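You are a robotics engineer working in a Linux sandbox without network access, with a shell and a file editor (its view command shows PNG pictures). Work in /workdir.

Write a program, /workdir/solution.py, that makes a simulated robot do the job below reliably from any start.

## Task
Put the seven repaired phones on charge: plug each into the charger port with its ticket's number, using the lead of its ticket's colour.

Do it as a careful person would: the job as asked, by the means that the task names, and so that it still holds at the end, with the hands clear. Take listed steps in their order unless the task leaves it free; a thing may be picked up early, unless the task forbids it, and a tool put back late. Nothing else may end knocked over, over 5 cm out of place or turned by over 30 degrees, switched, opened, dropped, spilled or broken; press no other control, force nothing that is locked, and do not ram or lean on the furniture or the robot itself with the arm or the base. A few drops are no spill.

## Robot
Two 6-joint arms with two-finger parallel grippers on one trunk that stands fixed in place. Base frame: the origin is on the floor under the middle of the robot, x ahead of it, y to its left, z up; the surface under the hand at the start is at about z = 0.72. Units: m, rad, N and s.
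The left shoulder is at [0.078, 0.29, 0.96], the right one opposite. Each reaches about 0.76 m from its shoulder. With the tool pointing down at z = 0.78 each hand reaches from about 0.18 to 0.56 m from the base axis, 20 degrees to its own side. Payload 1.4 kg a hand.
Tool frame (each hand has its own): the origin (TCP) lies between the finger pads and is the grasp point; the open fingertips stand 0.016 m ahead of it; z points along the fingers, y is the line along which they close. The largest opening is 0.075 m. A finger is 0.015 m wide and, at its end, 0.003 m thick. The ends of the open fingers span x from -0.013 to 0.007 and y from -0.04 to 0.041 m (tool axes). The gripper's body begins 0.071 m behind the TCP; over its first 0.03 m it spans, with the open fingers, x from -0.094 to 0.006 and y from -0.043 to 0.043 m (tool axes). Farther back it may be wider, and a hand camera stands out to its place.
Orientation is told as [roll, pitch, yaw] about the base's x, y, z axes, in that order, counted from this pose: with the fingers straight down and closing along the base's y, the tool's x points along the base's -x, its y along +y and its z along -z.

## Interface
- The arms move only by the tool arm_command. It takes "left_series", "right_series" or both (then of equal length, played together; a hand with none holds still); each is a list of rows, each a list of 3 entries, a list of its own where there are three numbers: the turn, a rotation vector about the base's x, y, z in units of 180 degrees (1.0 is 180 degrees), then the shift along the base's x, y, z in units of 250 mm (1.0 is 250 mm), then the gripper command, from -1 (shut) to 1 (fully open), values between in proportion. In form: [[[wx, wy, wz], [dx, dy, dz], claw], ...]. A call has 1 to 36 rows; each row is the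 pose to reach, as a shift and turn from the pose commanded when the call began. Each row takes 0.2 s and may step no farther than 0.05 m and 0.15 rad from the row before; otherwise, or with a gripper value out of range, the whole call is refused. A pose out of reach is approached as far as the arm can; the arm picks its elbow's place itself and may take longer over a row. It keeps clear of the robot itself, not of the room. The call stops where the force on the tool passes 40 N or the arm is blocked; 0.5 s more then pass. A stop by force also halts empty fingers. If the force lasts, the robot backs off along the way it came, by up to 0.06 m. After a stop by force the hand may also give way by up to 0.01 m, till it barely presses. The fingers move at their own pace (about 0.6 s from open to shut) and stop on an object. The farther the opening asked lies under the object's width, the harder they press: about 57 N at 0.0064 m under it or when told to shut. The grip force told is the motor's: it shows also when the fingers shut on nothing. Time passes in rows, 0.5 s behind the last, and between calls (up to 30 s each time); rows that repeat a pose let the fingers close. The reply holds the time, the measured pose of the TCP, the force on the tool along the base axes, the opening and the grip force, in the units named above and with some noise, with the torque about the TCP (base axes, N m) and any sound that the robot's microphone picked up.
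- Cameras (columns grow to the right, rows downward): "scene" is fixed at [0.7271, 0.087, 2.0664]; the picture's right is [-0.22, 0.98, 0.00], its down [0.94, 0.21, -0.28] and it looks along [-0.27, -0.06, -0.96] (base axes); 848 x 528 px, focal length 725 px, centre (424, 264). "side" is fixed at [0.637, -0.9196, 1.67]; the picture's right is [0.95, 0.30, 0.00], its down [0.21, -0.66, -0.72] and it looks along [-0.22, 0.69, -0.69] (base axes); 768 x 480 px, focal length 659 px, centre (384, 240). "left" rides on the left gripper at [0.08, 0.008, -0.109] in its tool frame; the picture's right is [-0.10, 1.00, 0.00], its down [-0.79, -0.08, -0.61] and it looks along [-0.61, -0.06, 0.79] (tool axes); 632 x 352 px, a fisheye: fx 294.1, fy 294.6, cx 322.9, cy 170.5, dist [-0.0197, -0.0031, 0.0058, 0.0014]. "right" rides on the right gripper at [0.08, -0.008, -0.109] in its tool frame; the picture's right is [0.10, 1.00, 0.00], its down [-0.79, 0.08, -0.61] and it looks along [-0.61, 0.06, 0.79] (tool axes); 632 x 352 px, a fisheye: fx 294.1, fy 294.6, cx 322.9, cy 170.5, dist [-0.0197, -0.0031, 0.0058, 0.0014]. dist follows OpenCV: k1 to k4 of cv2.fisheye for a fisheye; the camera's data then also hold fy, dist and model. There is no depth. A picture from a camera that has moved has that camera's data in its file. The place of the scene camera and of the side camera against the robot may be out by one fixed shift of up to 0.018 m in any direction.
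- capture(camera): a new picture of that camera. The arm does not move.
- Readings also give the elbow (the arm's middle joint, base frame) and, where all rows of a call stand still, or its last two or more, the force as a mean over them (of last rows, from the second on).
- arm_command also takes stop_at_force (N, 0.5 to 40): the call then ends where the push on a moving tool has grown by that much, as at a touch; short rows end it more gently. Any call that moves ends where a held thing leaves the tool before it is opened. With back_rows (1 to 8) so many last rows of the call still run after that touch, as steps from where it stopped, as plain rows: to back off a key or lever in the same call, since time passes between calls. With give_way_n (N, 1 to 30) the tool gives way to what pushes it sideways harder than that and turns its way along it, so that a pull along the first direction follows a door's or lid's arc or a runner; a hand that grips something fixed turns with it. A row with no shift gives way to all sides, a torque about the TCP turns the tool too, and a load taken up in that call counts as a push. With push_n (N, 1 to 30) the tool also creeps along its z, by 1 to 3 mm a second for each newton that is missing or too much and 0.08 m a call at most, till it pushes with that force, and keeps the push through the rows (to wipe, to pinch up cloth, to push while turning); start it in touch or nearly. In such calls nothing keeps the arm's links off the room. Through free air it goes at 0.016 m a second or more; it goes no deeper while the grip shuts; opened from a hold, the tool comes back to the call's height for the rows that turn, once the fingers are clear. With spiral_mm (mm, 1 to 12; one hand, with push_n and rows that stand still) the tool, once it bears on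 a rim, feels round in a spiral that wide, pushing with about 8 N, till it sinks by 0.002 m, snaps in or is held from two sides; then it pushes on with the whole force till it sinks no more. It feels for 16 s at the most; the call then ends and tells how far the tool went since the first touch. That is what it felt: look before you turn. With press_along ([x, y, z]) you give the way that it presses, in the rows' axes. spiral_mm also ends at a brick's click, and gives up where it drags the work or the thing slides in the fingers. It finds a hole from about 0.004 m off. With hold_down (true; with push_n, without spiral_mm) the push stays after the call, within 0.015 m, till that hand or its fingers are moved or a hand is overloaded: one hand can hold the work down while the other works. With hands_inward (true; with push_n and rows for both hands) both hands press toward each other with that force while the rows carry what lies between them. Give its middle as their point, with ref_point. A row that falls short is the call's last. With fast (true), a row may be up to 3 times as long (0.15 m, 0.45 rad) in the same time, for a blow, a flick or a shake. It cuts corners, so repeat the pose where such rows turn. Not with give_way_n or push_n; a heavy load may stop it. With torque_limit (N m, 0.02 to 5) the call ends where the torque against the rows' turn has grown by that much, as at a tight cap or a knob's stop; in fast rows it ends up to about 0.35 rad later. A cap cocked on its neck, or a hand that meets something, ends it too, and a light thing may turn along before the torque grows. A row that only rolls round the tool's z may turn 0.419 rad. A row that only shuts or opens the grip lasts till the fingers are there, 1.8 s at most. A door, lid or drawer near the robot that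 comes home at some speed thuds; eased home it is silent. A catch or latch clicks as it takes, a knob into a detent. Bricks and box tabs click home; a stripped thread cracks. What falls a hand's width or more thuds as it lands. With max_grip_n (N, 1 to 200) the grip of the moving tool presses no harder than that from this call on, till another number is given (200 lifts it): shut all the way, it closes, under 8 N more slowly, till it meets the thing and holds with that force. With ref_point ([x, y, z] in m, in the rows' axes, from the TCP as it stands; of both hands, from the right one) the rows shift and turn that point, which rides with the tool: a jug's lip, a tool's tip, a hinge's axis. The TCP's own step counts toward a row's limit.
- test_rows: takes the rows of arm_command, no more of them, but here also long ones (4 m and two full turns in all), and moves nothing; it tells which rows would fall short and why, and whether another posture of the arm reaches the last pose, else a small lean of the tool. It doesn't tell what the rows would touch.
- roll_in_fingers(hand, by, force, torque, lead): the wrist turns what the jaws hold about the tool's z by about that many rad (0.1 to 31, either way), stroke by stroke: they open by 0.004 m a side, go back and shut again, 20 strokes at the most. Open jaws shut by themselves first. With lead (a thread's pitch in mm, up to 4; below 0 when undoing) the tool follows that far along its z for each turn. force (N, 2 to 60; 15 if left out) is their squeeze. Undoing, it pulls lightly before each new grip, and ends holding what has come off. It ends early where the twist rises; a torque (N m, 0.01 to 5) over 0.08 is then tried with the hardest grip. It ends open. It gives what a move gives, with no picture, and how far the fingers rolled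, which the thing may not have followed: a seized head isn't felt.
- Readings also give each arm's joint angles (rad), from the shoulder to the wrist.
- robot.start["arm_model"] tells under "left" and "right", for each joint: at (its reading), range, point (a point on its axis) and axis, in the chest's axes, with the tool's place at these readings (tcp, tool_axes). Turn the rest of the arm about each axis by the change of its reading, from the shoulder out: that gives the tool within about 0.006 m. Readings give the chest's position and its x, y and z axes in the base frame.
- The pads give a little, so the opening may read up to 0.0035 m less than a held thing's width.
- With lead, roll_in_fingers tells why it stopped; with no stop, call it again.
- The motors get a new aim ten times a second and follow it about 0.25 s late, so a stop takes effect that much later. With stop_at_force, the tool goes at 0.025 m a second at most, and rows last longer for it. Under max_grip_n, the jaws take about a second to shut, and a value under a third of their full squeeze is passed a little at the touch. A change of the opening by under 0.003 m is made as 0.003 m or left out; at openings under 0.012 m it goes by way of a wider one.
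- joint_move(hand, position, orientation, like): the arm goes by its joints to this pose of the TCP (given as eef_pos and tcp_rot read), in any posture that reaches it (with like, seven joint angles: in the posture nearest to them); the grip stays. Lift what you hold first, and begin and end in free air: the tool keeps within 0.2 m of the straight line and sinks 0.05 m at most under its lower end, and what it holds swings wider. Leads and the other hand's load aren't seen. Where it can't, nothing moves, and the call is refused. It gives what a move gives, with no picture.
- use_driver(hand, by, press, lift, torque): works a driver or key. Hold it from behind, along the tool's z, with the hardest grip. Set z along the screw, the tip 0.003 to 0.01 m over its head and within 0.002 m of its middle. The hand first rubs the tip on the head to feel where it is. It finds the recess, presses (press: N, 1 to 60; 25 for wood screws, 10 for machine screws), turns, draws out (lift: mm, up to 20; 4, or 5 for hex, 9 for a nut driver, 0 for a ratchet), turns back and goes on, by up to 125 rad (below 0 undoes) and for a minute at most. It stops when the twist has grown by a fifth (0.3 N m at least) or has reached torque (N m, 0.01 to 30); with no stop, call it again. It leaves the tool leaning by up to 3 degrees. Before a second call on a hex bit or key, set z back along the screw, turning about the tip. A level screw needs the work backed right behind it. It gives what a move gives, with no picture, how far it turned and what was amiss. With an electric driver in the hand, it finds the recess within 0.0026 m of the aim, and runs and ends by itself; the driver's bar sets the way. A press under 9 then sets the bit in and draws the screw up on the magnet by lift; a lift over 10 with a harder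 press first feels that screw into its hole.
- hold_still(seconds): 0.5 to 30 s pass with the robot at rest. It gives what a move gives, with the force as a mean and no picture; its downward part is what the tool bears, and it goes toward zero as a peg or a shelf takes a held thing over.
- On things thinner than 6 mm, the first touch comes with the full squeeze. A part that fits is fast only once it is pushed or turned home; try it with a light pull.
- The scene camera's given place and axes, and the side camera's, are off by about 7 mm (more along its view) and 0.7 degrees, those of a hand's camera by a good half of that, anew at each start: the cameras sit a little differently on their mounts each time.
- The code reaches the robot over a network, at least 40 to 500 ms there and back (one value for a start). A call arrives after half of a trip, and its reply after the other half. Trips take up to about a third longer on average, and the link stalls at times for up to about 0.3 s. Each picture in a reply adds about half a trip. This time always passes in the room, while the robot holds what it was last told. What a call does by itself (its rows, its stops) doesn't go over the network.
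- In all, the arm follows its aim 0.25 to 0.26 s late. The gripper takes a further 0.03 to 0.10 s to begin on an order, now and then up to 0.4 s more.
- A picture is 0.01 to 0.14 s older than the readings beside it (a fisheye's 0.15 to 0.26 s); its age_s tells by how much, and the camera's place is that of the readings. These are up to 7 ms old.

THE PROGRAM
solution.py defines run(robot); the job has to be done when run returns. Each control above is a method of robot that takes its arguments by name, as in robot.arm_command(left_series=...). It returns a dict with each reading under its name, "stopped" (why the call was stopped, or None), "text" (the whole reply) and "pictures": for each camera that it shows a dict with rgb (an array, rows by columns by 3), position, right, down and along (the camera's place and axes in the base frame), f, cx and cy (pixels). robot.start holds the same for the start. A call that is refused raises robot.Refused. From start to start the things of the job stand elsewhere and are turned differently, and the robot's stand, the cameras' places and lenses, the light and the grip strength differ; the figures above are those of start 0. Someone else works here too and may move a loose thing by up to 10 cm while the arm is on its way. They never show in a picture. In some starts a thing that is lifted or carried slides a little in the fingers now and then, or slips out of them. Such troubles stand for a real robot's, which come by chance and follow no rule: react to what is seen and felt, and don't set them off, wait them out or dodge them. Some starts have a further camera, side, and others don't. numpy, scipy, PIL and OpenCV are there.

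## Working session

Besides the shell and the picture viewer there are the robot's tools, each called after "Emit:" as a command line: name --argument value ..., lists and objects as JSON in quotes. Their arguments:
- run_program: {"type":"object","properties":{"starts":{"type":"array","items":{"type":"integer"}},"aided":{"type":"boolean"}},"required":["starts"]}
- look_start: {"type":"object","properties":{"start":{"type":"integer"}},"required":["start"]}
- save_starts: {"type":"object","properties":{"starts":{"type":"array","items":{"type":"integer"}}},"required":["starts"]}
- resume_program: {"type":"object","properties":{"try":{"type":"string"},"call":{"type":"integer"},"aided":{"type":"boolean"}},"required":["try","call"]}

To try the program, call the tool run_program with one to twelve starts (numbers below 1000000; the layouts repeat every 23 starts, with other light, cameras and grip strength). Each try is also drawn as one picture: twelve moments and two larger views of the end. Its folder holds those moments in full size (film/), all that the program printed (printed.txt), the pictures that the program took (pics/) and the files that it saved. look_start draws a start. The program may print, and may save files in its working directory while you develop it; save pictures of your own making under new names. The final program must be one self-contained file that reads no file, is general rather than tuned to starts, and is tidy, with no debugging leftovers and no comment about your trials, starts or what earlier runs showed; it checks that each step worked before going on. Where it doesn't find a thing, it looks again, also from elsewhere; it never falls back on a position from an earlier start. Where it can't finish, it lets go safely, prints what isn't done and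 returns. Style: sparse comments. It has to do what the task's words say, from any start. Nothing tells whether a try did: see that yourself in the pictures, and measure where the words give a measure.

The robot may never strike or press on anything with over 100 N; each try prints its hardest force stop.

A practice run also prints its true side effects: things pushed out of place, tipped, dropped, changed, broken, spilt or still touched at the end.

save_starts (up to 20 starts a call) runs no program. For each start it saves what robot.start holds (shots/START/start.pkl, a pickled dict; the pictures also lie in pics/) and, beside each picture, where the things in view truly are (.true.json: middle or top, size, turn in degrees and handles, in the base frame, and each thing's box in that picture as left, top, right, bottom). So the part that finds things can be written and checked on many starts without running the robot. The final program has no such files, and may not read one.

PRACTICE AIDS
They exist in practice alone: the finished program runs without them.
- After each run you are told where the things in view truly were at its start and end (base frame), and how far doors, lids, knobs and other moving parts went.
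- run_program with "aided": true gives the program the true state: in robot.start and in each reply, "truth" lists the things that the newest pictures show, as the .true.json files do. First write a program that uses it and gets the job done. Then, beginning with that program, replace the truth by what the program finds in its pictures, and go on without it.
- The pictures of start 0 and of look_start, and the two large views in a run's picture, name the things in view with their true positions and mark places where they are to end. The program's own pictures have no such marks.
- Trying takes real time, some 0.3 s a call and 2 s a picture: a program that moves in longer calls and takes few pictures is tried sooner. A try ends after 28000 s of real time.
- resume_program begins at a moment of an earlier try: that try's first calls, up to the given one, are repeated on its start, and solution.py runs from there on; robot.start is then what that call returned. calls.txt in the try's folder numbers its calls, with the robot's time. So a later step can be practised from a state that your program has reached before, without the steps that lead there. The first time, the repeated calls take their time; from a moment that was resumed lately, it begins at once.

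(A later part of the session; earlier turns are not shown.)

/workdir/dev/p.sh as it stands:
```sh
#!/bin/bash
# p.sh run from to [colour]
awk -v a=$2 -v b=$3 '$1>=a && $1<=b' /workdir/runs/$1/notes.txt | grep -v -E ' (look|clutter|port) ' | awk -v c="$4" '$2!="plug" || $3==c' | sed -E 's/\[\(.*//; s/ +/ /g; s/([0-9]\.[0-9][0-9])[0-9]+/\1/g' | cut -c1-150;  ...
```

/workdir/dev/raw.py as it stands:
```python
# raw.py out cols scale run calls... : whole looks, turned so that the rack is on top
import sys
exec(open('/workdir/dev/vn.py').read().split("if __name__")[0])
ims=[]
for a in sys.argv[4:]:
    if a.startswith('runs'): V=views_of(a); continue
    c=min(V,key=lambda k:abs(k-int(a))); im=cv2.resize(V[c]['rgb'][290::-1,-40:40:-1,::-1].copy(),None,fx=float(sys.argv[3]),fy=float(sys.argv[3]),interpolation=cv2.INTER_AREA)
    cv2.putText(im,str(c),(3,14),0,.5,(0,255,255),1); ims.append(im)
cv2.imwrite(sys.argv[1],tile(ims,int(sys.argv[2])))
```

```bash
cd /workdir; python3 dev/sm.py runs/025_*
```

```text
# runs/025_start30 | 24 R@34 nl[8][18].+ | 52 G@42 nl[15].+ | 75 W@12 nr>-7,10 | 97 Y@-14 nr[4][16][31].+ | 128 B@-22 nr[23].+ | 152 W@26 nl[3].+ | 183 P@18 nr nr nr!UNCLEAR | 196 P@18 wr>-6,20 | 216 O@-30 nr[10][11][5].+ | 245 P@18 nl[13][22].+ | 271 Y wr wr wr!UNCLEAR | 280 Y wr!SLID>-6,-11 | 303 Y wr wrb wr!UNCLEAR | 309 Y 311:CABLE-Yw>-11,-8 | 324 Y wr wr wr!UNCLEAR | 330 Y wr wr(STOP340  the held thing left the tool;)!the right arm was stopped on its way | 344 Y 346:CABLE-Yw>-13,-12 | 359 Y wr wr wr!UNCLEAR | 381 Y wr wr wr!UNCLEAR | 403 Y 405:CABLE-Yw>-13,-11 | 418 Y wr wr wr!UNCLEAR | 428 Y wrX>-8,-6 | 445 Y wr>-8,-7 | 461 Y wr>-8,-7 | 478 Y wr>-8,-7 | 495 Y wr>-8,-7 | 512 Y wr>-8,-7 | 529 Y wr>-8,-7 | 546 Y wr>-8,-7 | 563 Y wr>-8,-7 | 580 Y wrX>-8,-6 | 597 Y wr>-8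,-7 | 613 Y wr END 620
# runs/025_start33 | 18 R@34 nl[8][17]...+ | 48 G@42 nl[11][3][9].+ | 79 P@10 nr>-5,8 | 101 O@-30 nr[25].+ | 124 P@18 nl.+ | 156 B@7 nl>-7,5 | 175 W@26 nlX!WAY | 181 W@26 wl>-8,28 | 203 Y@-14 nr[6][22].+ | 228 B@-22 nr[21].+ | 249 W@26 nl[29]..+ | 272 Y wr.+ | 290 P wl.+ | 308 B wr.+ | 326 W wlX<pop>.+ | 348 O wr.+ | 366 R wl.+ | 384 G wl.+ 417:UNSEATED-Wn | 419 W nl nr nl!UNCLEAR | 432 W nl nl!UNCLEAR | 444 W 446:CABLE-Wn!CALONE | 452 W nl nl!UNCLEAR | 464 W nr nl<pop>(astray)......!NOGO>-8,1 | 500 W nlX!ALONE | 509 W 512:CABLE-Wn!CALONE | 518 W nl nl nlXH>-8,1 | 543 W nl nl nl!UNCLEAR | 553 W nr nlX!SLIDH>-8,1 | 581 W nlH>-8,1 | 597 W nlH>-8,1 | 613 W nl END 620
# runs/025_start34 | 18 R@34 nl[8][19].+ | 46 G@42 nl[44].+ | 69 B@19 nl nlX!WAY | 79 Y@-14 nr[1][20].+ | 107 B@19 wl>-8,22 | 129 B@-22 nr.+ | 162 P@18 nr>-6,15 | 183 O@-30 nr[32].+ | 206 W@26 nl[7][16][27].+ | 236 P@18 nl[6][20].+ | 261 Y wr.+ | 279 P wr.+ | 296 B wr wr.+ | 315 W wl.+ | 335 O wr wrX............!NOGO>-8,-28 | 393 O wrX<pop>.+ | 414 R wl>-7,35 | 432 R wl.+ | 449 G wl.+ 475:UNSEATED-Bn | 486 B nr nrbXH>-8,-10 | 505 B nr nrbXH>-8,-10 | 523 B nr>-8,-13 | 539 B nr>-5,-13 | 555 B nrH>-7,-13 | 571 B nr>-5,-13 | 587 B nr>-5,-13 | 603 B nr>-8,-13 | 619 B nr END 619
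# runs/025_start35 | 18 B@-40 nrL0X>-8,-44 | 42 R@34 nl[13][22].+ | 67 G@42 nl[20].+ | 90 W@19 nr>-5,17 | 112 W@26 nl.+ | 144 P@18 nrL-10>-8,14 | 168 Y@-14 nr[9][26].+ | 193 B@-22 nr[13][26].+ | 218 O@-30 nr[8][28].+ | 246 P@18 nl[12][21]............!NOGO>-8,14 | 299 P@18 wl>-6,20 | 321 P@18 nl[10][17].+ | 346 Y wrL12H>-8,-11 | 363 Y wr>-8,-11 | 379 Y wr.+ | 396 P wrL12>-8,18 | 413 P wr.+ | 430 B wrL12>-8,-19 | 446 B wr.+ | 463 W wr wlL12X>-6,25 | 482 W wr.+ | 503 O wrL12>-9,-28 | 519 O wr.+ | 536 R wl wl.+ | 556 G wl............!NOGO>-8,46 | 605 G wl. END 620
# runs/025_start36 | 18 O@-40 nr>-7,-42 | 39 B@9 nl>-6,7 | 61 R@34 nl[9][18].+ | 88 G@42 nl[-2][7][7].+ | 119 W@26 nr>-8,-5 | 141 W@26 nl[8][18].+ | 170 P@-1 nr>-8,-4 | 191 Y@-14 nr[14].+ | 214 O@-30 nr[7][9].+ | 243 B@-22 nrX[0][23].+ | 272 P@18 nl[7][17].+ | 297 Y wr wrX.+ | 321 P wr.+ | 338 B wr.+ | 355 W wl.+ | 373 O wr.+ | 391 R wl.+ | 409 G wl.+ END 440
# runs/025_start37 | 18 Y@-14 nr[3][22].+ | 45 B@-22 nrX!WAY | 51 B@-22 wr>-7,-19 | 74 R@34 nl[3][17].....+ | 109 G@42 nl[14][1][4].+ | 140 P@18 nr[5][20].+ | 169 B@-22 nr[8][21].+ | 196 O@-30 nr[3][23].+ | 223 W@2 nr nr nr!UNCLEAR | 233 W@2 wrX>-8,5 | 254 W@26 nl[39].+ | 276 Y wrH>-7,-11 | 293 Y wr.+ | 310 P wr.+ | 328 B wr...+ | 347 W wrX.+ | 368 O wr.+ | 385 R wl>-8,24 | 403 R wr wlX>-10,23 | 424 R wr wlX>-9,24 | 444 R wr wlX>-9,24 | 464 R wr wlX>-9,24 | 484 R wr wlX>-9,24 | 504 R wr wlX>-8,24 | 524 R wr wlX>-9,24 | 544 R wr wlX>-8,24 | 564 R wr wlX>-9,24 | 584 R wr wlH>-8,24 | 604 R wr wl>-8,24 END 620
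```

```bash
cd /workdir; dev/p.sh 025_start30 97 127 yellow | grep -E 'plug|landed|held'; dev/p.sh 025_start30 271 345 yellow | grep -vE 'down|turn|near|touch|pick'; python3 dev/raw.py v/a.png 4 0.7 runs/025_start30 118 141 189 205 230 262 273 277 282 285 288 292 311 320 337 432
```

```text
97 plug yellow wide [ -32.4 -205.9]mm 19.54 0.08 0.98 2
97 plug yellow narrow [ -47.1 -233.3]mm 8.06 0.06 0.99 2
99 plug yellow narrow [ -47.2 -233.7]mm 5.41 0.02 0.99 2
99 plug yellow wide [ -31.9 -206.6]mm 15.48 0.03 0.98 2
104 held -0.43 3.92 [0.8 0.1 0. ]mm 0.03 0.72 0.58
109 plug yellow wide [-129.4 -153.2]mm 171 0.06 0.94 2
109 landed [1.9 6.9]mm 0.03
113 plug yellow wide [-125.7 -144.7]mm 77.47 0.42 0.99 2
113 landed [ 0.6 31.9]mm 0.04
117 plug yellow wide [-122.8 -125.9]mm 3.43 0.17 0.99 2
117 landed [30.4 32.3]mm 0.05
276 plug yellow wide [ -24.4 -114.7]mm 89.83 0.15 0.99 1
278 plug yellow wide [ -46.4 -131.8]mm 22.24 0.46 0.90 2
280 plug yellow wide [ -22.4 -112.5]mm 103.5 0.20 0.99 1
280 !! TROUBLE yellow - it could not be made out
282 plug yellow wide [ -26.9 -115.3]mm 80.27 0.04 0.99 2
284 plug yellow wide [ -29.9 -110.2]mm 56.72 0.27 0.99 3
286 close 0.51 0.45 1 crossed 9.94
289 width 15.6
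290 held -1.05 2.36 [0.4 0.8 0. ]mm 0.22 0.87 1.59
293 hold 0.01 [1.3 0. 2.1]mm 0.48 0.58 [0.3 0. 0.5]mm pitch 4.36 0.49
293 !! TROUBLE yellow - it slid in the fingers
299 cling [ 2.33 15.59]
299 put [ -65. -113.]mm 0
305 plug yellow wide [ -58.5 -115. ]mm -122.6 0.42 0.98 3
307 plug yellow wide [-70. -95.2]mm 92.79 0.19 1 4
309 plug yellow wide [ -80.8 -100.3]mm -56.62 0.11 1 3
309 !! TROUBLE yellow - it could not be made out
311 == cable yellow wide right 12 False [-149.3 -127.2]mm 0.10 9
315 width 2.7
320 cling [0. 0.]mm
320 put [-115. -83.]mm 0
326 plug yellow wide [ -49.3 -142.7]mm -44.47 0.19 0.95 7
328 plug yellow wide [ -63.5 -144.9]mm -79.18 0.13 0.99 5
330 plug yellow wide [ -40.8 -188.1]mm -5.73 0.07 0.98 5
330 !! TROUBLE yellow - it could not be made out
332 plug yellow wide [ -21.6 -149.4]mm -0.00 0.06 0.95 4
334 plug yellow wide [ -25. -153.3]mm -0.63 0.05 0.98 3
336 close 0.14 0.16 0.94 crossed 7.09
338 width 12.9
339 held 6.72 9.82 [-5. -0.1 0. ]mm 0.21 0.72 1.27
340 STOP right stopped in row 7 (right hand): the held thing left the tool; the commanded pose is now the measured one []
340 !! TROUBLE yellow - the right arm was stopped on its way
344 plug yellow wide [ -29.9 -155. ]mm 1.74 0.07 0.98 4
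```

View /workdir/v/a.png

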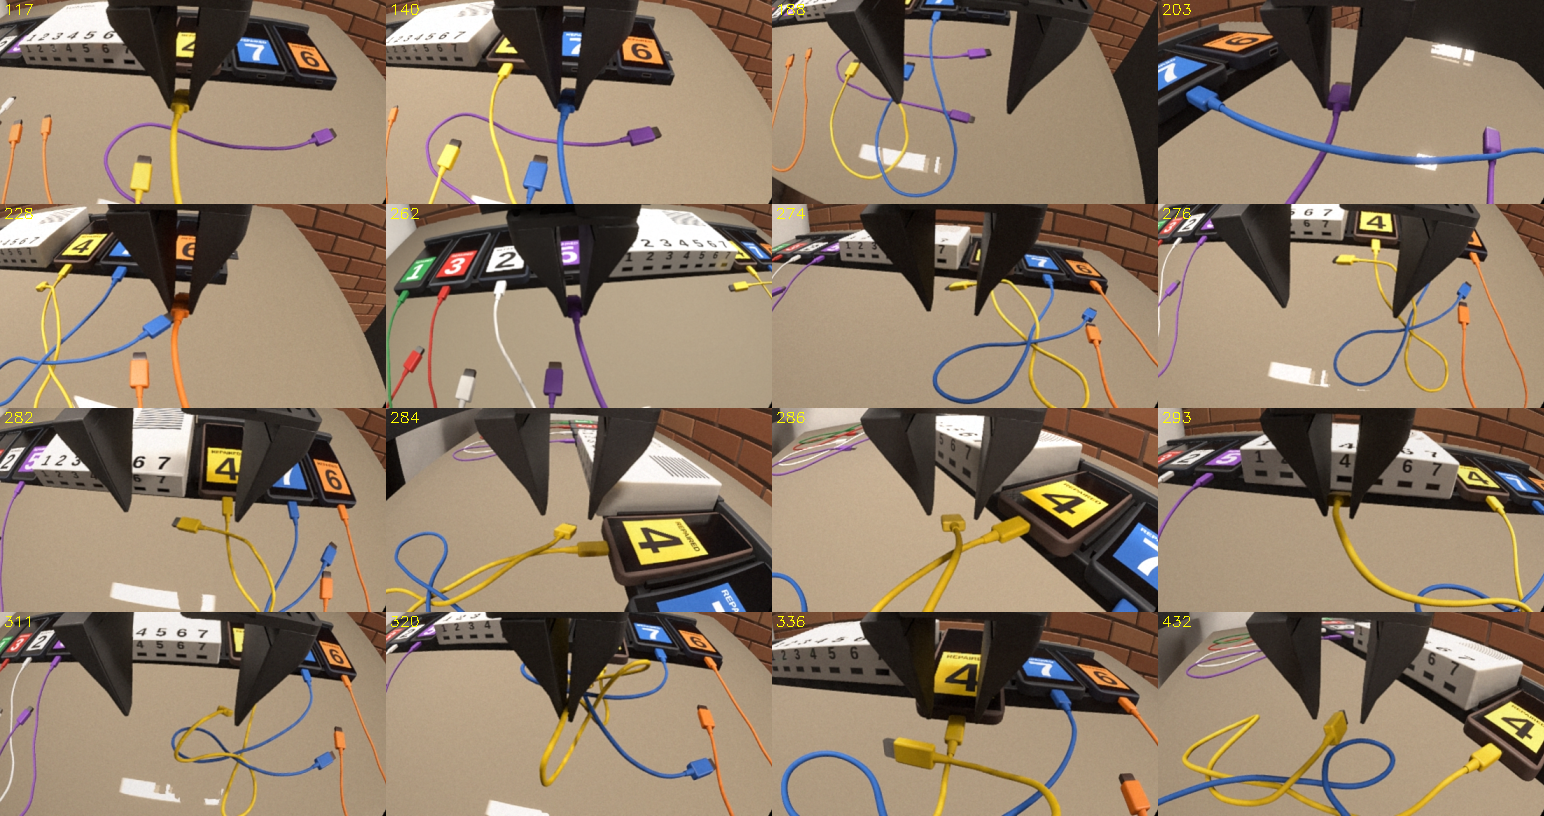

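```bash
cd /workdir; dev/p.sh 025_start33 124 150 purple | grep -vE 'down|turn|near|touch|pick';dev/p.sh 025_start33 326 348 white | grep -vE 'down|turn|near|touch|pick'; python3 dev/raw.py v/a.png 4 0.7 runs/025_start33 135 143 153 192 240 261 274 292 301 310 328 330 333 336 338 340
```

```text
124 plug purple narrow [-53.5 80.7]mm 2.45 0.02 0.99 2
124 plug purple wide [-101.4 82.2]mm -6.66 0.08 0.99 2
127 plug purple narrow [-53.6 80.4]mm 5.16 0.06 0.98 2
127 plug purple wide [-101.6 82.8]mm -12.04 0.07 0.99 2
129 close 0.08 0.18 1 crossed 0
131 width 11
132 held 0.63 4.59 [-0.1 -0. 0. ]mm 0.18 0.74 1.24
147 hold 0.01 [1.1 0. 1.7]mm 0.11 0.63 [0.1 0. 0.1]mm pitch 9.29 0.01
150 try [2.7 0. 0.9]mm [ 5.6 -0. -0.7]mm [ 0. -0.6 -1. ]mm

329 plug white wide [-106.5 262.5]mm 27.9 0.12 1 1
331 close 0.06 0.10 1 crossed 41.91
333 width 15.4
334 held 0.35 4.20 [-0.7 -0.4 0. ]mm 0.05 0.87 3.70
339 cling [37.5 7.61]
340 heard: pop
341 hold 0.01 [-0.2 0. -0.3]mm 0.07 0.79 [-0.4 0. -0.6]mm pitch 0.17 0.07
344 try [3.2 0. 1.1]mm [6.5 0.2 2.1]mm [ 0. -2.2 -0.9]mm
345 heard: snap
345 push 15 [10.9 -1. 2.1]mm
```

View /workdir/v/a.png

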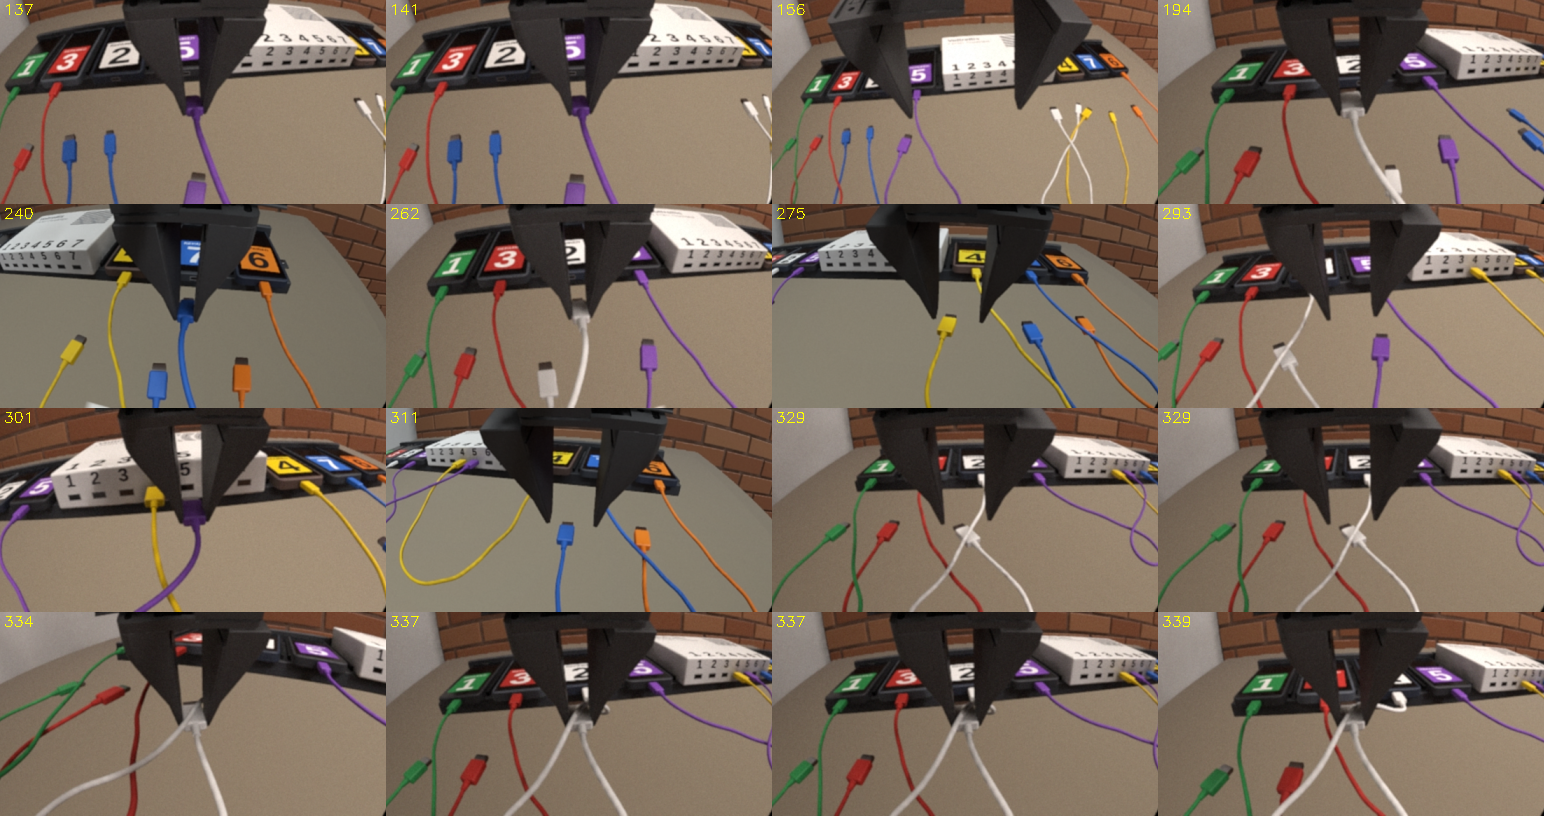

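```bash
cd /workdir; ls; wc -l src/*.py dev/*; cat src/a_geometry.py src/b_rack.py
```

```text
__pycache__
dev
pics
runs
shots
solution.py
src
src_v1
src_v2
src_v3
src_v4
start0
sur
v
    209 src/a_geometry.py
    104 src/b_rack.py
    267 src/c_view.py
    190 src/d_arm.py
    257 src/e_plan.py
     83 src/f_insert.py
    557 src/g_job.py
     13 src/z_main.py
    214 dev/all011.pkl
      1 dev/am0.py
     31 dev/ba0.py
   5598 dev/ba1.pkl
     28 dev/ba1.py
     38 dev/base0.py
     23 dev/base1.py
      3 dev/build.sh
     23 dev/c1.py
     27 dev/cmpfit.py
     20 dev/cross.py
     14 dev/d1.py
      4 dev/ed.py
     33 dev/em0.py
     16 dev/em1.py
      8 dev/f1.py
     43 dev/f2.pkl
     42 dev/f2.py
      9 dev/fing.py
     36 dev/geo.py
     16 dev/hi.py
     19 dev/kin.py
     15 dev/land.py
     14 dev/load.py
     41 dev/lock0.py
     59 dev/locks.pkl
     16 dev/mont.py
     15 dev/o1.py
      3 dev/p.sh
    816 dev/p1.pkl
     24 dev/p1.py
     10 dev/p2.py
     17 dev/p3.py
     11 dev/p4.py
     18 dev/pl.py
     11 dev/q1.py
      3 dev/racks.pkl
      9 dev/raw.py
     17 dev/reach.py
     17 dev/rk.py
     23 dev/rk2.py
      8 dev/s1.py
     11 dev/sd.py
     10 dev/shots.py
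     10 dev/shr.py
     24 dev/sm.py
     27 dev/so.py
    201 dev/so2.pkl
     38 dev/so2.py
     16 dev/st.py
     19 dev/t1.py
     29 dev/t2.py
     11 dev/t3.py
      9 dev/t4.py
     26 dev/tail.py
     13 dev/top.py
     13 dev/top2.py
     19 dev/tr.py
    114 dev/trk.py
     10 dev/tt.py
     38 dev/vn.py
      8 dev/w1.py
     17 dev/w2.pkl
     18 dev/w2.py
     26 dev/x1.py
     17 dev/x2.py
     21 dev/x3.py
     56 dev/x4.py
     13 dev/x5.py
     16 dev/zoom.py
   9903 total
"""Puts the seven repaired phones on charge.

All planning is done in the rack's frame: origin on the table under the middle of the
charger's face, x into the rack, y to the left, z up. The hand cameras find their own
pose in that frame from the rack's edges, so the arms' reading errors drop out.
"""
import itertools
from collections import Counter, namedtuple
from contextlib import suppress
from functools import cache

import cv2
import numpy as np
from scipy.optimize import least_squares, linear_sum_assignment
from scipy.spatial.transform import Rotation

MM = 0.001
X, Y, Z = np.eye(3)
SIDES = {'left': 1, 'right': -1}
TABLE_HEIGHT = 0.72
inv = np.linalg.inv
norm = np.linalg.norm


# ---------------------------------------------------------------- geometry

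def turn(vector):
    return Rotation.from_rotvec(vector).as_matrix()


def rotvec(matrix):
    return Rotation.from_matrix(matrix).as_rotvec()


def frame(position=(0, 0, 0), axes=np.eye(3)):
    pose = np.eye(4)
    pose[:3, :3], pose[:3, 3] = axes, position
    return pose


def flat(x, y, z, yaw=0.0):
    return frame((x, y, z), turn(Z * yaw))


def apply(pose, points):
    return np.asarray(points, float) @ pose[:3, :3].T + pose[:3, 3]


def nudged(pose, step):
    """The pose turned about its own origin by step[:3] and shifted by step[3:]."""
    return frame(pose[:3, 3] + step[3:], turn(step[:3]) @ pose[:3, :3])


def shifted(pose, shift):
    return frame(pose[:3, 3] + shift, pose[:3, :3])


def gap(goal, pose):
    return np.r_[rotvec(goal[:3, :3] @ pose[:3, :3].T), goal[:3, 3] - pose[:3, 3]]


def heading(pose):
    return np.arctan2(pose[1, 0], pose[0, 0])


def squared(axes):
    u, _, v = np.linalg.svd(np.array(axes, float))
    return u @ v


def ramp(value, low, high):
    return np.clip((value - low) / (high - low), 0, 1)


def sample(image, uv):
    grid = uv.astype(np.float32).reshape(len(uv), -1, 2)
    values = cv2.remap(image, grid[..., 0], grid[..., 1], cv2.INTER_LINEAR)
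    return values.reshape(uv.shape[:-1] + image.shape[2:])


def grown(mask, pixels):
    kernel = cv2.getStructuringElement(cv2.MORPH_ELLIPSE, (2 * pixels + 1,) * 2)
    return cv2.dilate(mask.astype(np.uint8), kernel) > 0


class Lens:
    def __init__(self, picture):
        self.focal = np.array([picture['f'], picture['fy']])
        self.centre = np.array([picture['cx'], picture['cy']])
        self.terms = np.r_[picture['dist'][::-1], 1.0]
        rows, columns = np.indices(picture['rgb'].shape[:2])
        m = (np.dstack([columns, rows]) - self.centre) / self.focal
        radius = norm(m, axis=2) + 1e-9
        angle = radius
        for _ in range(6):
            angle = radius / np.polyval(self.terms, angle ** 2)
        self.rays = np.dstack([m * (np.sin(angle) / radius)[..., None], np.cos(angle)])
        self.rim = radius > 1.04
        self.rim[[0, 1, -2, -1]] = self.rim[:, [0, 1, -2, -1]] = True

    def project(self, pose, points):
        q = (points - pose[:3, 3]) @ pose[:3, :3]
        radius = np.hypot(q[..., 0], q[..., 1]) + 1e-12
        angle = np.arctan2(radius, q[..., 2])
        scale = angle * np.polyval(self.terms, angle ** 2) / radius
        return q[..., :2] * scale[..., None] * self.focal + self.centre


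# ---------------------------------------------------------------- edge fitting

Edges = namedtuple('Edges', 'points along bright part')


def edges_of(lines):
    """Sample points on lines given as (from, to, bright side, count, part)."""
    rows = []
    for a, b, bright, count, part in lines:
        a, b = np.array(a, float), np.array(b, float)
        rows += [(a + (b - a) * (k + 1) / (count + 1), (b - a) / norm(b - a), bright, part)
                 for k in range(count)]
    return Edges(*map(np.array, zip(*rows)))


def rectangle(middle, u, v, sign, counts, part):
    lines = []
    for s in (1, -1):
        lines.append((middle + s * v - u, middle + s * v + u, -s * sign * v / norm(v), counts[0], part))
        lines.append((middle + s * u - v, middle + s * u + v, -s * sign * u / norm(u), counts[1], part))
    return lines


def edge_normals(lens, pose, edges):
    uv = lens.project(pose, edges.points)
    along = lens.project(pose, edges.points + 1e-4 * edges.along) - uv
    bright = lens.project(pose, edges.points + 1e-4 * edges.bright) - uv
    normal = along[:, ::-1] * [-1, 1] / norm(along, axis=1, keepdims=True)
    return uv, normal * np.sign((normal * bright).sum(1))[:, None]


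def edge_offsets(grey, uv, normal, reach):
    """How far along each normal the picture's edge lies, and how clear it is."""
    steps = np.arange(-reach - 1, reach + 1.01, 0.5)
    profile = sample(grey, uv[:, None] + steps[None, :, None] * normal[:, None])
    rise, steps, i = profile[:, 4:] - profile[:, :-4], steps[2:-2], np.arange(len(uv))
    k = np.argmax((rise * np.exp(-0.5 * (steps / reach) ** 2))[:, 1:-1], 1) + 1
    for _ in range(2):
        k = np.clip(k + (rise[i, k + 1] > rise[i, k]) - (rise[i, k - 1] > rise[i, k]), 1, len(steps) - 2)
    a, b, c = rise[i, k - 1], rise[i, k], rise[i, k + 1]
    offset = steps[k] + 0.25 * (a - c) / np.minimum(a - 2 * b + c, -1e-6)
    return offset.clip(-reach, reach), ramp(b / (profile[i, k + 2] + 25), 0.08, 0.38) * (b >= a) * (b >= c)


EdgeFit = namedtuple('EdgeFit', 'pose information matched share')


def fit_edges(lens, grey, pose, edges, spread, reaches=(7, 5, 4, 3, 2, 2), guess=None):
    """The camera pose near `pose` at which the model's edges lie on the picture's."""
    step = np.zeros(6) if guess is None else gap(guess, pose)
    prior = np.diag(np.repeat(spread, 3) ** -2.0)
    if len(edges.points) < 10:
        return EdgeFit(pose, prior, 0, 0.0)
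    for reach in reaches:
        uv, normal = edge_normals(lens, nudged(pose, step), edges)
        offset, clear = edge_offsets(grey, uv, normal, reach)
        slope = np.array([((lens.project(nudged(pose, step + d), edges.points) - uv) * normal).sum(1)
                          for d in 1e-5 * np.eye(6)]).T / 1e-5
        change = np.zeros(6)
        for _ in range(6):
            weight = clear / (1 + ((offset - slope @ change) * 4 / reach) ** 2) ** 2
            information = slope.T @ (slope * weight[:, None]) + prior
            change = np.linalg.solve(information, slope.T @ (weight * offset) - prior @ step)
        step = step + change
    matched = (clear > 0.2) & (abs(offset - slope @ change) < 0.8)
    return EdgeFit(nudged(pose, step), information, matched.sum(), matched.mean())


def grey_of(rgb):
    return cv2.GaussianBlur(rgb.max(2).astype(np.float32), (0, 0), 0.6)


# ---------------------------------------------------------------- fingers

FINGER_BACK = MM * np.array([(5.45, 2.86, 13.9), (5.7, 7.6, -13.7), (6.0, 20.45, -45)])
FINGER_FRONT = MM * np.array([(-5.7, 0, 13.9), (-22, 0.3, -5), (-52, 2.45, -38)])
FINGER_TIP = MM * np.array([5.45, 0, 13.9])


def finger_edges(opening):
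    lines = []
    for s in (1, -1):
        back, front, tip = [(p + Y * opening / 2) * [1, s, 1] for p in (FINGER_BACK, FINGER_FRONT, FINGER_TIP)]
        lines += [(back[k], back[k + 1], s * Y, 7, 'back') for k in (0, 1)]
        lines += [(front[k], front[k + 1], -s * Y, 7, 'front') for k in (0, 1)]
        lines.append((tip + s * Y * MM, back[0] - s * Y * MM, Z, 3, 'tip'))
    return edges_of(lines)


def finger_mask(lens, mount, opening):
    mask = np.zeros(lens.rim.shape, np.uint8)
    root = MM * np.array([(6, 25, -55), (6, 26, -70), (6, 0, -70), (-60, 2, -60), (-30, 25, -60)])
    ends = (np.vstack([FINGER_TIP, FINGER_BACK[:2], FINGER_FRONT[:2]]),
            np.vstack([FINGER_BACK[1:], FINGER_FRONT[1:], root]))
    for s, corners in itertools.product((1, -1), ends):
        uv = lens.project(mount, (corners + Y * opening / 2) * [1, s, 1])
        cv2.fillConvexPoly(mask, cv2.convexHull((uv * 16).astype(np.int32)), 1, shift=4)
    top = lens.project(mount, MM * np.array([0, 0, -62.0]))
    mask[int(top[1]):, 110:530] = 1
    return (mask > 0) | lens.rim


# ---------------------------------------------------------------- rack

CHARGER = MM * np.array([(0, -107.3, 20.1), (148.6, 107.3, 58.3)])
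BASE_FRONT, BASE_ENDS = 14.1 * MM, (-0.3655, 0.4475)
PHONE_Y = [0.157 + 0.08165 * k for k in (3, 2, 1, 0)] + [-0.157 - 0.08165 * k for k in (0, 1, 2)]
TICKET_X, TICKET_Z, TICKET_HALF = 48.1 * MM, 31.45 * MM, (31.5 * MM, 25.4 * MM)
PORT_HALF, SOCKET_HALF = (6.75 * MM, 2.87 * MM), (4.3 * MM, 1.2 * MM)


def charger_port(number):
    return MM * np.array([0, (4 - number) * 28.0, 31.3])


def phone_port(slot):
    return np.array([-0.8 * MM, PHONE_Y[slot], 25.1 * MM])


def ticket_pose(slot, skew):
    return flat(TICKET_X, PHONE_Y[slot], TICKET_Z, skew)


def rack_edges(skews):
    (x0, _, z0), (x1, y, z1) = CHARGER
    lines = [((x0, -y, z0), (x0, y, z0), Z, 24, 'charger'), ((x1, -y, z1), (x1, y, z1), -X, 12, 'charger'),
             ((BASE_FRONT, BASE_ENDS[0], 0), (BASE_FRONT, BASE_ENDS[1], 0), -X, 60, 'base')]
    for s in (1, -1):
        lines += [((x0, s * y, z0), (x0, s * y, z1), -s * Y, 5, 'flank'),
                  ((x0, s * y, z1), (x1, s * y, z1), -s * Y, 8, 'flank')]
    for k, skew in enumerate(skews):
        u, v, _, middle = ticket_pose(k, skew)[:3].T
        lines += rectangle(middle, u * TICKET_HALF[0], v * TICKET_HALF[1], 1, (6, 6), 'ticket %d' % k)
        lines += rectangle(charger_port(k + 1), Y * PORT_HALF[0], Z * PORT_HALF[1], -1, (3, 1), 'port')
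        lines += rectangle(phone_port(k), Y * SOCKET_HALF[0], Z * SOCKET_HALF[1], -1, (3, 1), 'socket')
    return edges_of(lines)


def behind_charger(eye, points):
    ray = eye - points
    a, b = (CHARGER[0] + 0.5 * MM - points) / ray, (CHARGER[1] - 0.5 * MM - points) / ray
    enter, leave = np.minimum(a, b).max(-1), np.maximum(a, b).min(-1)
    return (enter < leave) & (leave > 0)


def in_sight(edges, lens, pose, hidden):
    eye, points, part = pose[:3, 3], edges.points, edges.part
    ray = eye - points
    face_size = -ray[:, 0] / (ray ** 2).sum(1)
    seen = sample((~hidden).astype(np.float32), lens.project(pose, points)) > 0.99
    seen &= ~behind_charger(eye, points)
    seen &= (part != 'flank') | (ray[:, 1] * points[:, 1] < 0)
    seen &= (part != 'base') | (ray[:, 2] * BASE_FRONT < -ray[:, 0] * 0.017)
    seen &= ((part != 'socket') | (face_size > 3.3)) & ((part != 'port') | (face_size > 1.7))
    return Edges(*(column[seen] for column in edges))


def best_aim(lens, grey, pose, edges, hidden, reach):
    """The turn of the camera, up to `reach` pixels, that best lays the edges on the picture."""
    if len(edges.points) < 10:
        return pose
    uv, normal = edge_normals(lens, pose, edges)
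    soft = cv2.GaussianBlur(np.log(grey + 25), (0, 0), 2)
    slope = np.dstack([cv2.Sobel(soft, -1, 1, 0), cv2.Sobel(soft, -1, 0, 1)]) / 8
    slope *= (~hidden / (norm(slope, axis=2) + 0.05))[..., None]
    angles = np.arange(-reach, reach + 1, 2) / lens.focal[0]
    turns = np.array(list(itertools.product(angles, angles, angles[::2])))
    flow = np.array([lens.project(pose @ frame(axes=turn(d)), edges.points) - uv for d in 1e-4 * np.eye(3)]) / 1e-4
    score = (sample(slope, uv + np.einsum('tk,knd->tnd', turns, flow)) * normal).sum((1, 2))
    return pose @ frame(axes=turn(turns[score.argmax()]))


def track_rack(lens, grey, pose, edges, hidden, spread, reach):
    guess = best_aim(lens, grey, pose, in_sight(edges, lens, pose, hidden), hidden, reach) if reach else pose
    return fit_edges(lens, grey, pose, in_sight(edges, lens, guess, hidden), spread, guess=guess)


def find_rack(lens, grey, pose, edges, hidden):
    """Searches the whole table for the rack's pattern of light and dark; `pose` is in the base frame."""
    cell, corner = 0.008, np.array([-0.06, -0.42, 0])
    x, y = np.meshgrid(np.arange(corner[0], 0.17, cell), np.arange(corner[1], 0.5, cell), indexing='ij')
    pattern = np.zeros(x.shape, np.float32)
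    pattern[(x < -0.02) | (y < BASE_ENDS[0] - 0.015) | (y > BASE_ENDS[1] + 0.015)] = 0.5
    pattern[(x > 0) & (x < 0.14) & (y > BASE_ENDS[0]) & (y < BASE_ENDS[1]) & (abs(y) > 0.14)] = -1
    pattern[(x > 0.01) & (x < 0.15) & (abs(y) < 0.09)] = 1
    for middle in PHONE_Y:
        pattern[(abs(x - TICKET_X) < TICKET_HALF[0]) & (abs(y - middle) < TICKET_HALF[1])] = 1
    light = np.log(grey + 8)
    level = np.percentile(light[:150][~hidden[:150]], [8, 60]).mean()
    light = cv2.GaussianBlur((np.tanh(4 * (light - level)) * ~hidden).astype(np.float32), (0, 0), 1.5)
    x, y = np.meshgrid(np.arange(0.2, 0.95, cell), np.arange(-0.85, 0.85, cell), indexing='ij')
    grid, tilts, found = np.dstack([x, y, np.full(x.shape, TICKET_Z)]), np.radians([-6, -3, 0, 3, 6]), []
    for yaw, roll, pitch in itertools.product(np.radians(np.arange(-20, 21, 4)), tilts, tilts):
        camera = inv(flat(0, 0, TABLE_HEIGHT, yaw)) @ nudged(pose, np.r_[roll, pitch, 0, 0, 0, 0])
        match = cv2.matchTemplate(sample(light, lens.project(camera, grid)), pattern, cv2.TM_CCORR)
        at = np.unravel_index(match.argmax(), match.shape)
        found.append((match[at], shifted(camera, corner - grid[at] * [1, 1, 0])))
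    fits = []
    for _, camera in sorted(found, key=lambda item: -item[0])[:4]:
        for reach in (10, 0):
            fit = track_rack(lens, grey, camera, edges, hidden, (0.06, 0.03), reach)
            camera = fit.pose
        fits.append(fit)
    return max(fits, key=lambda fit: fit.matched)
```

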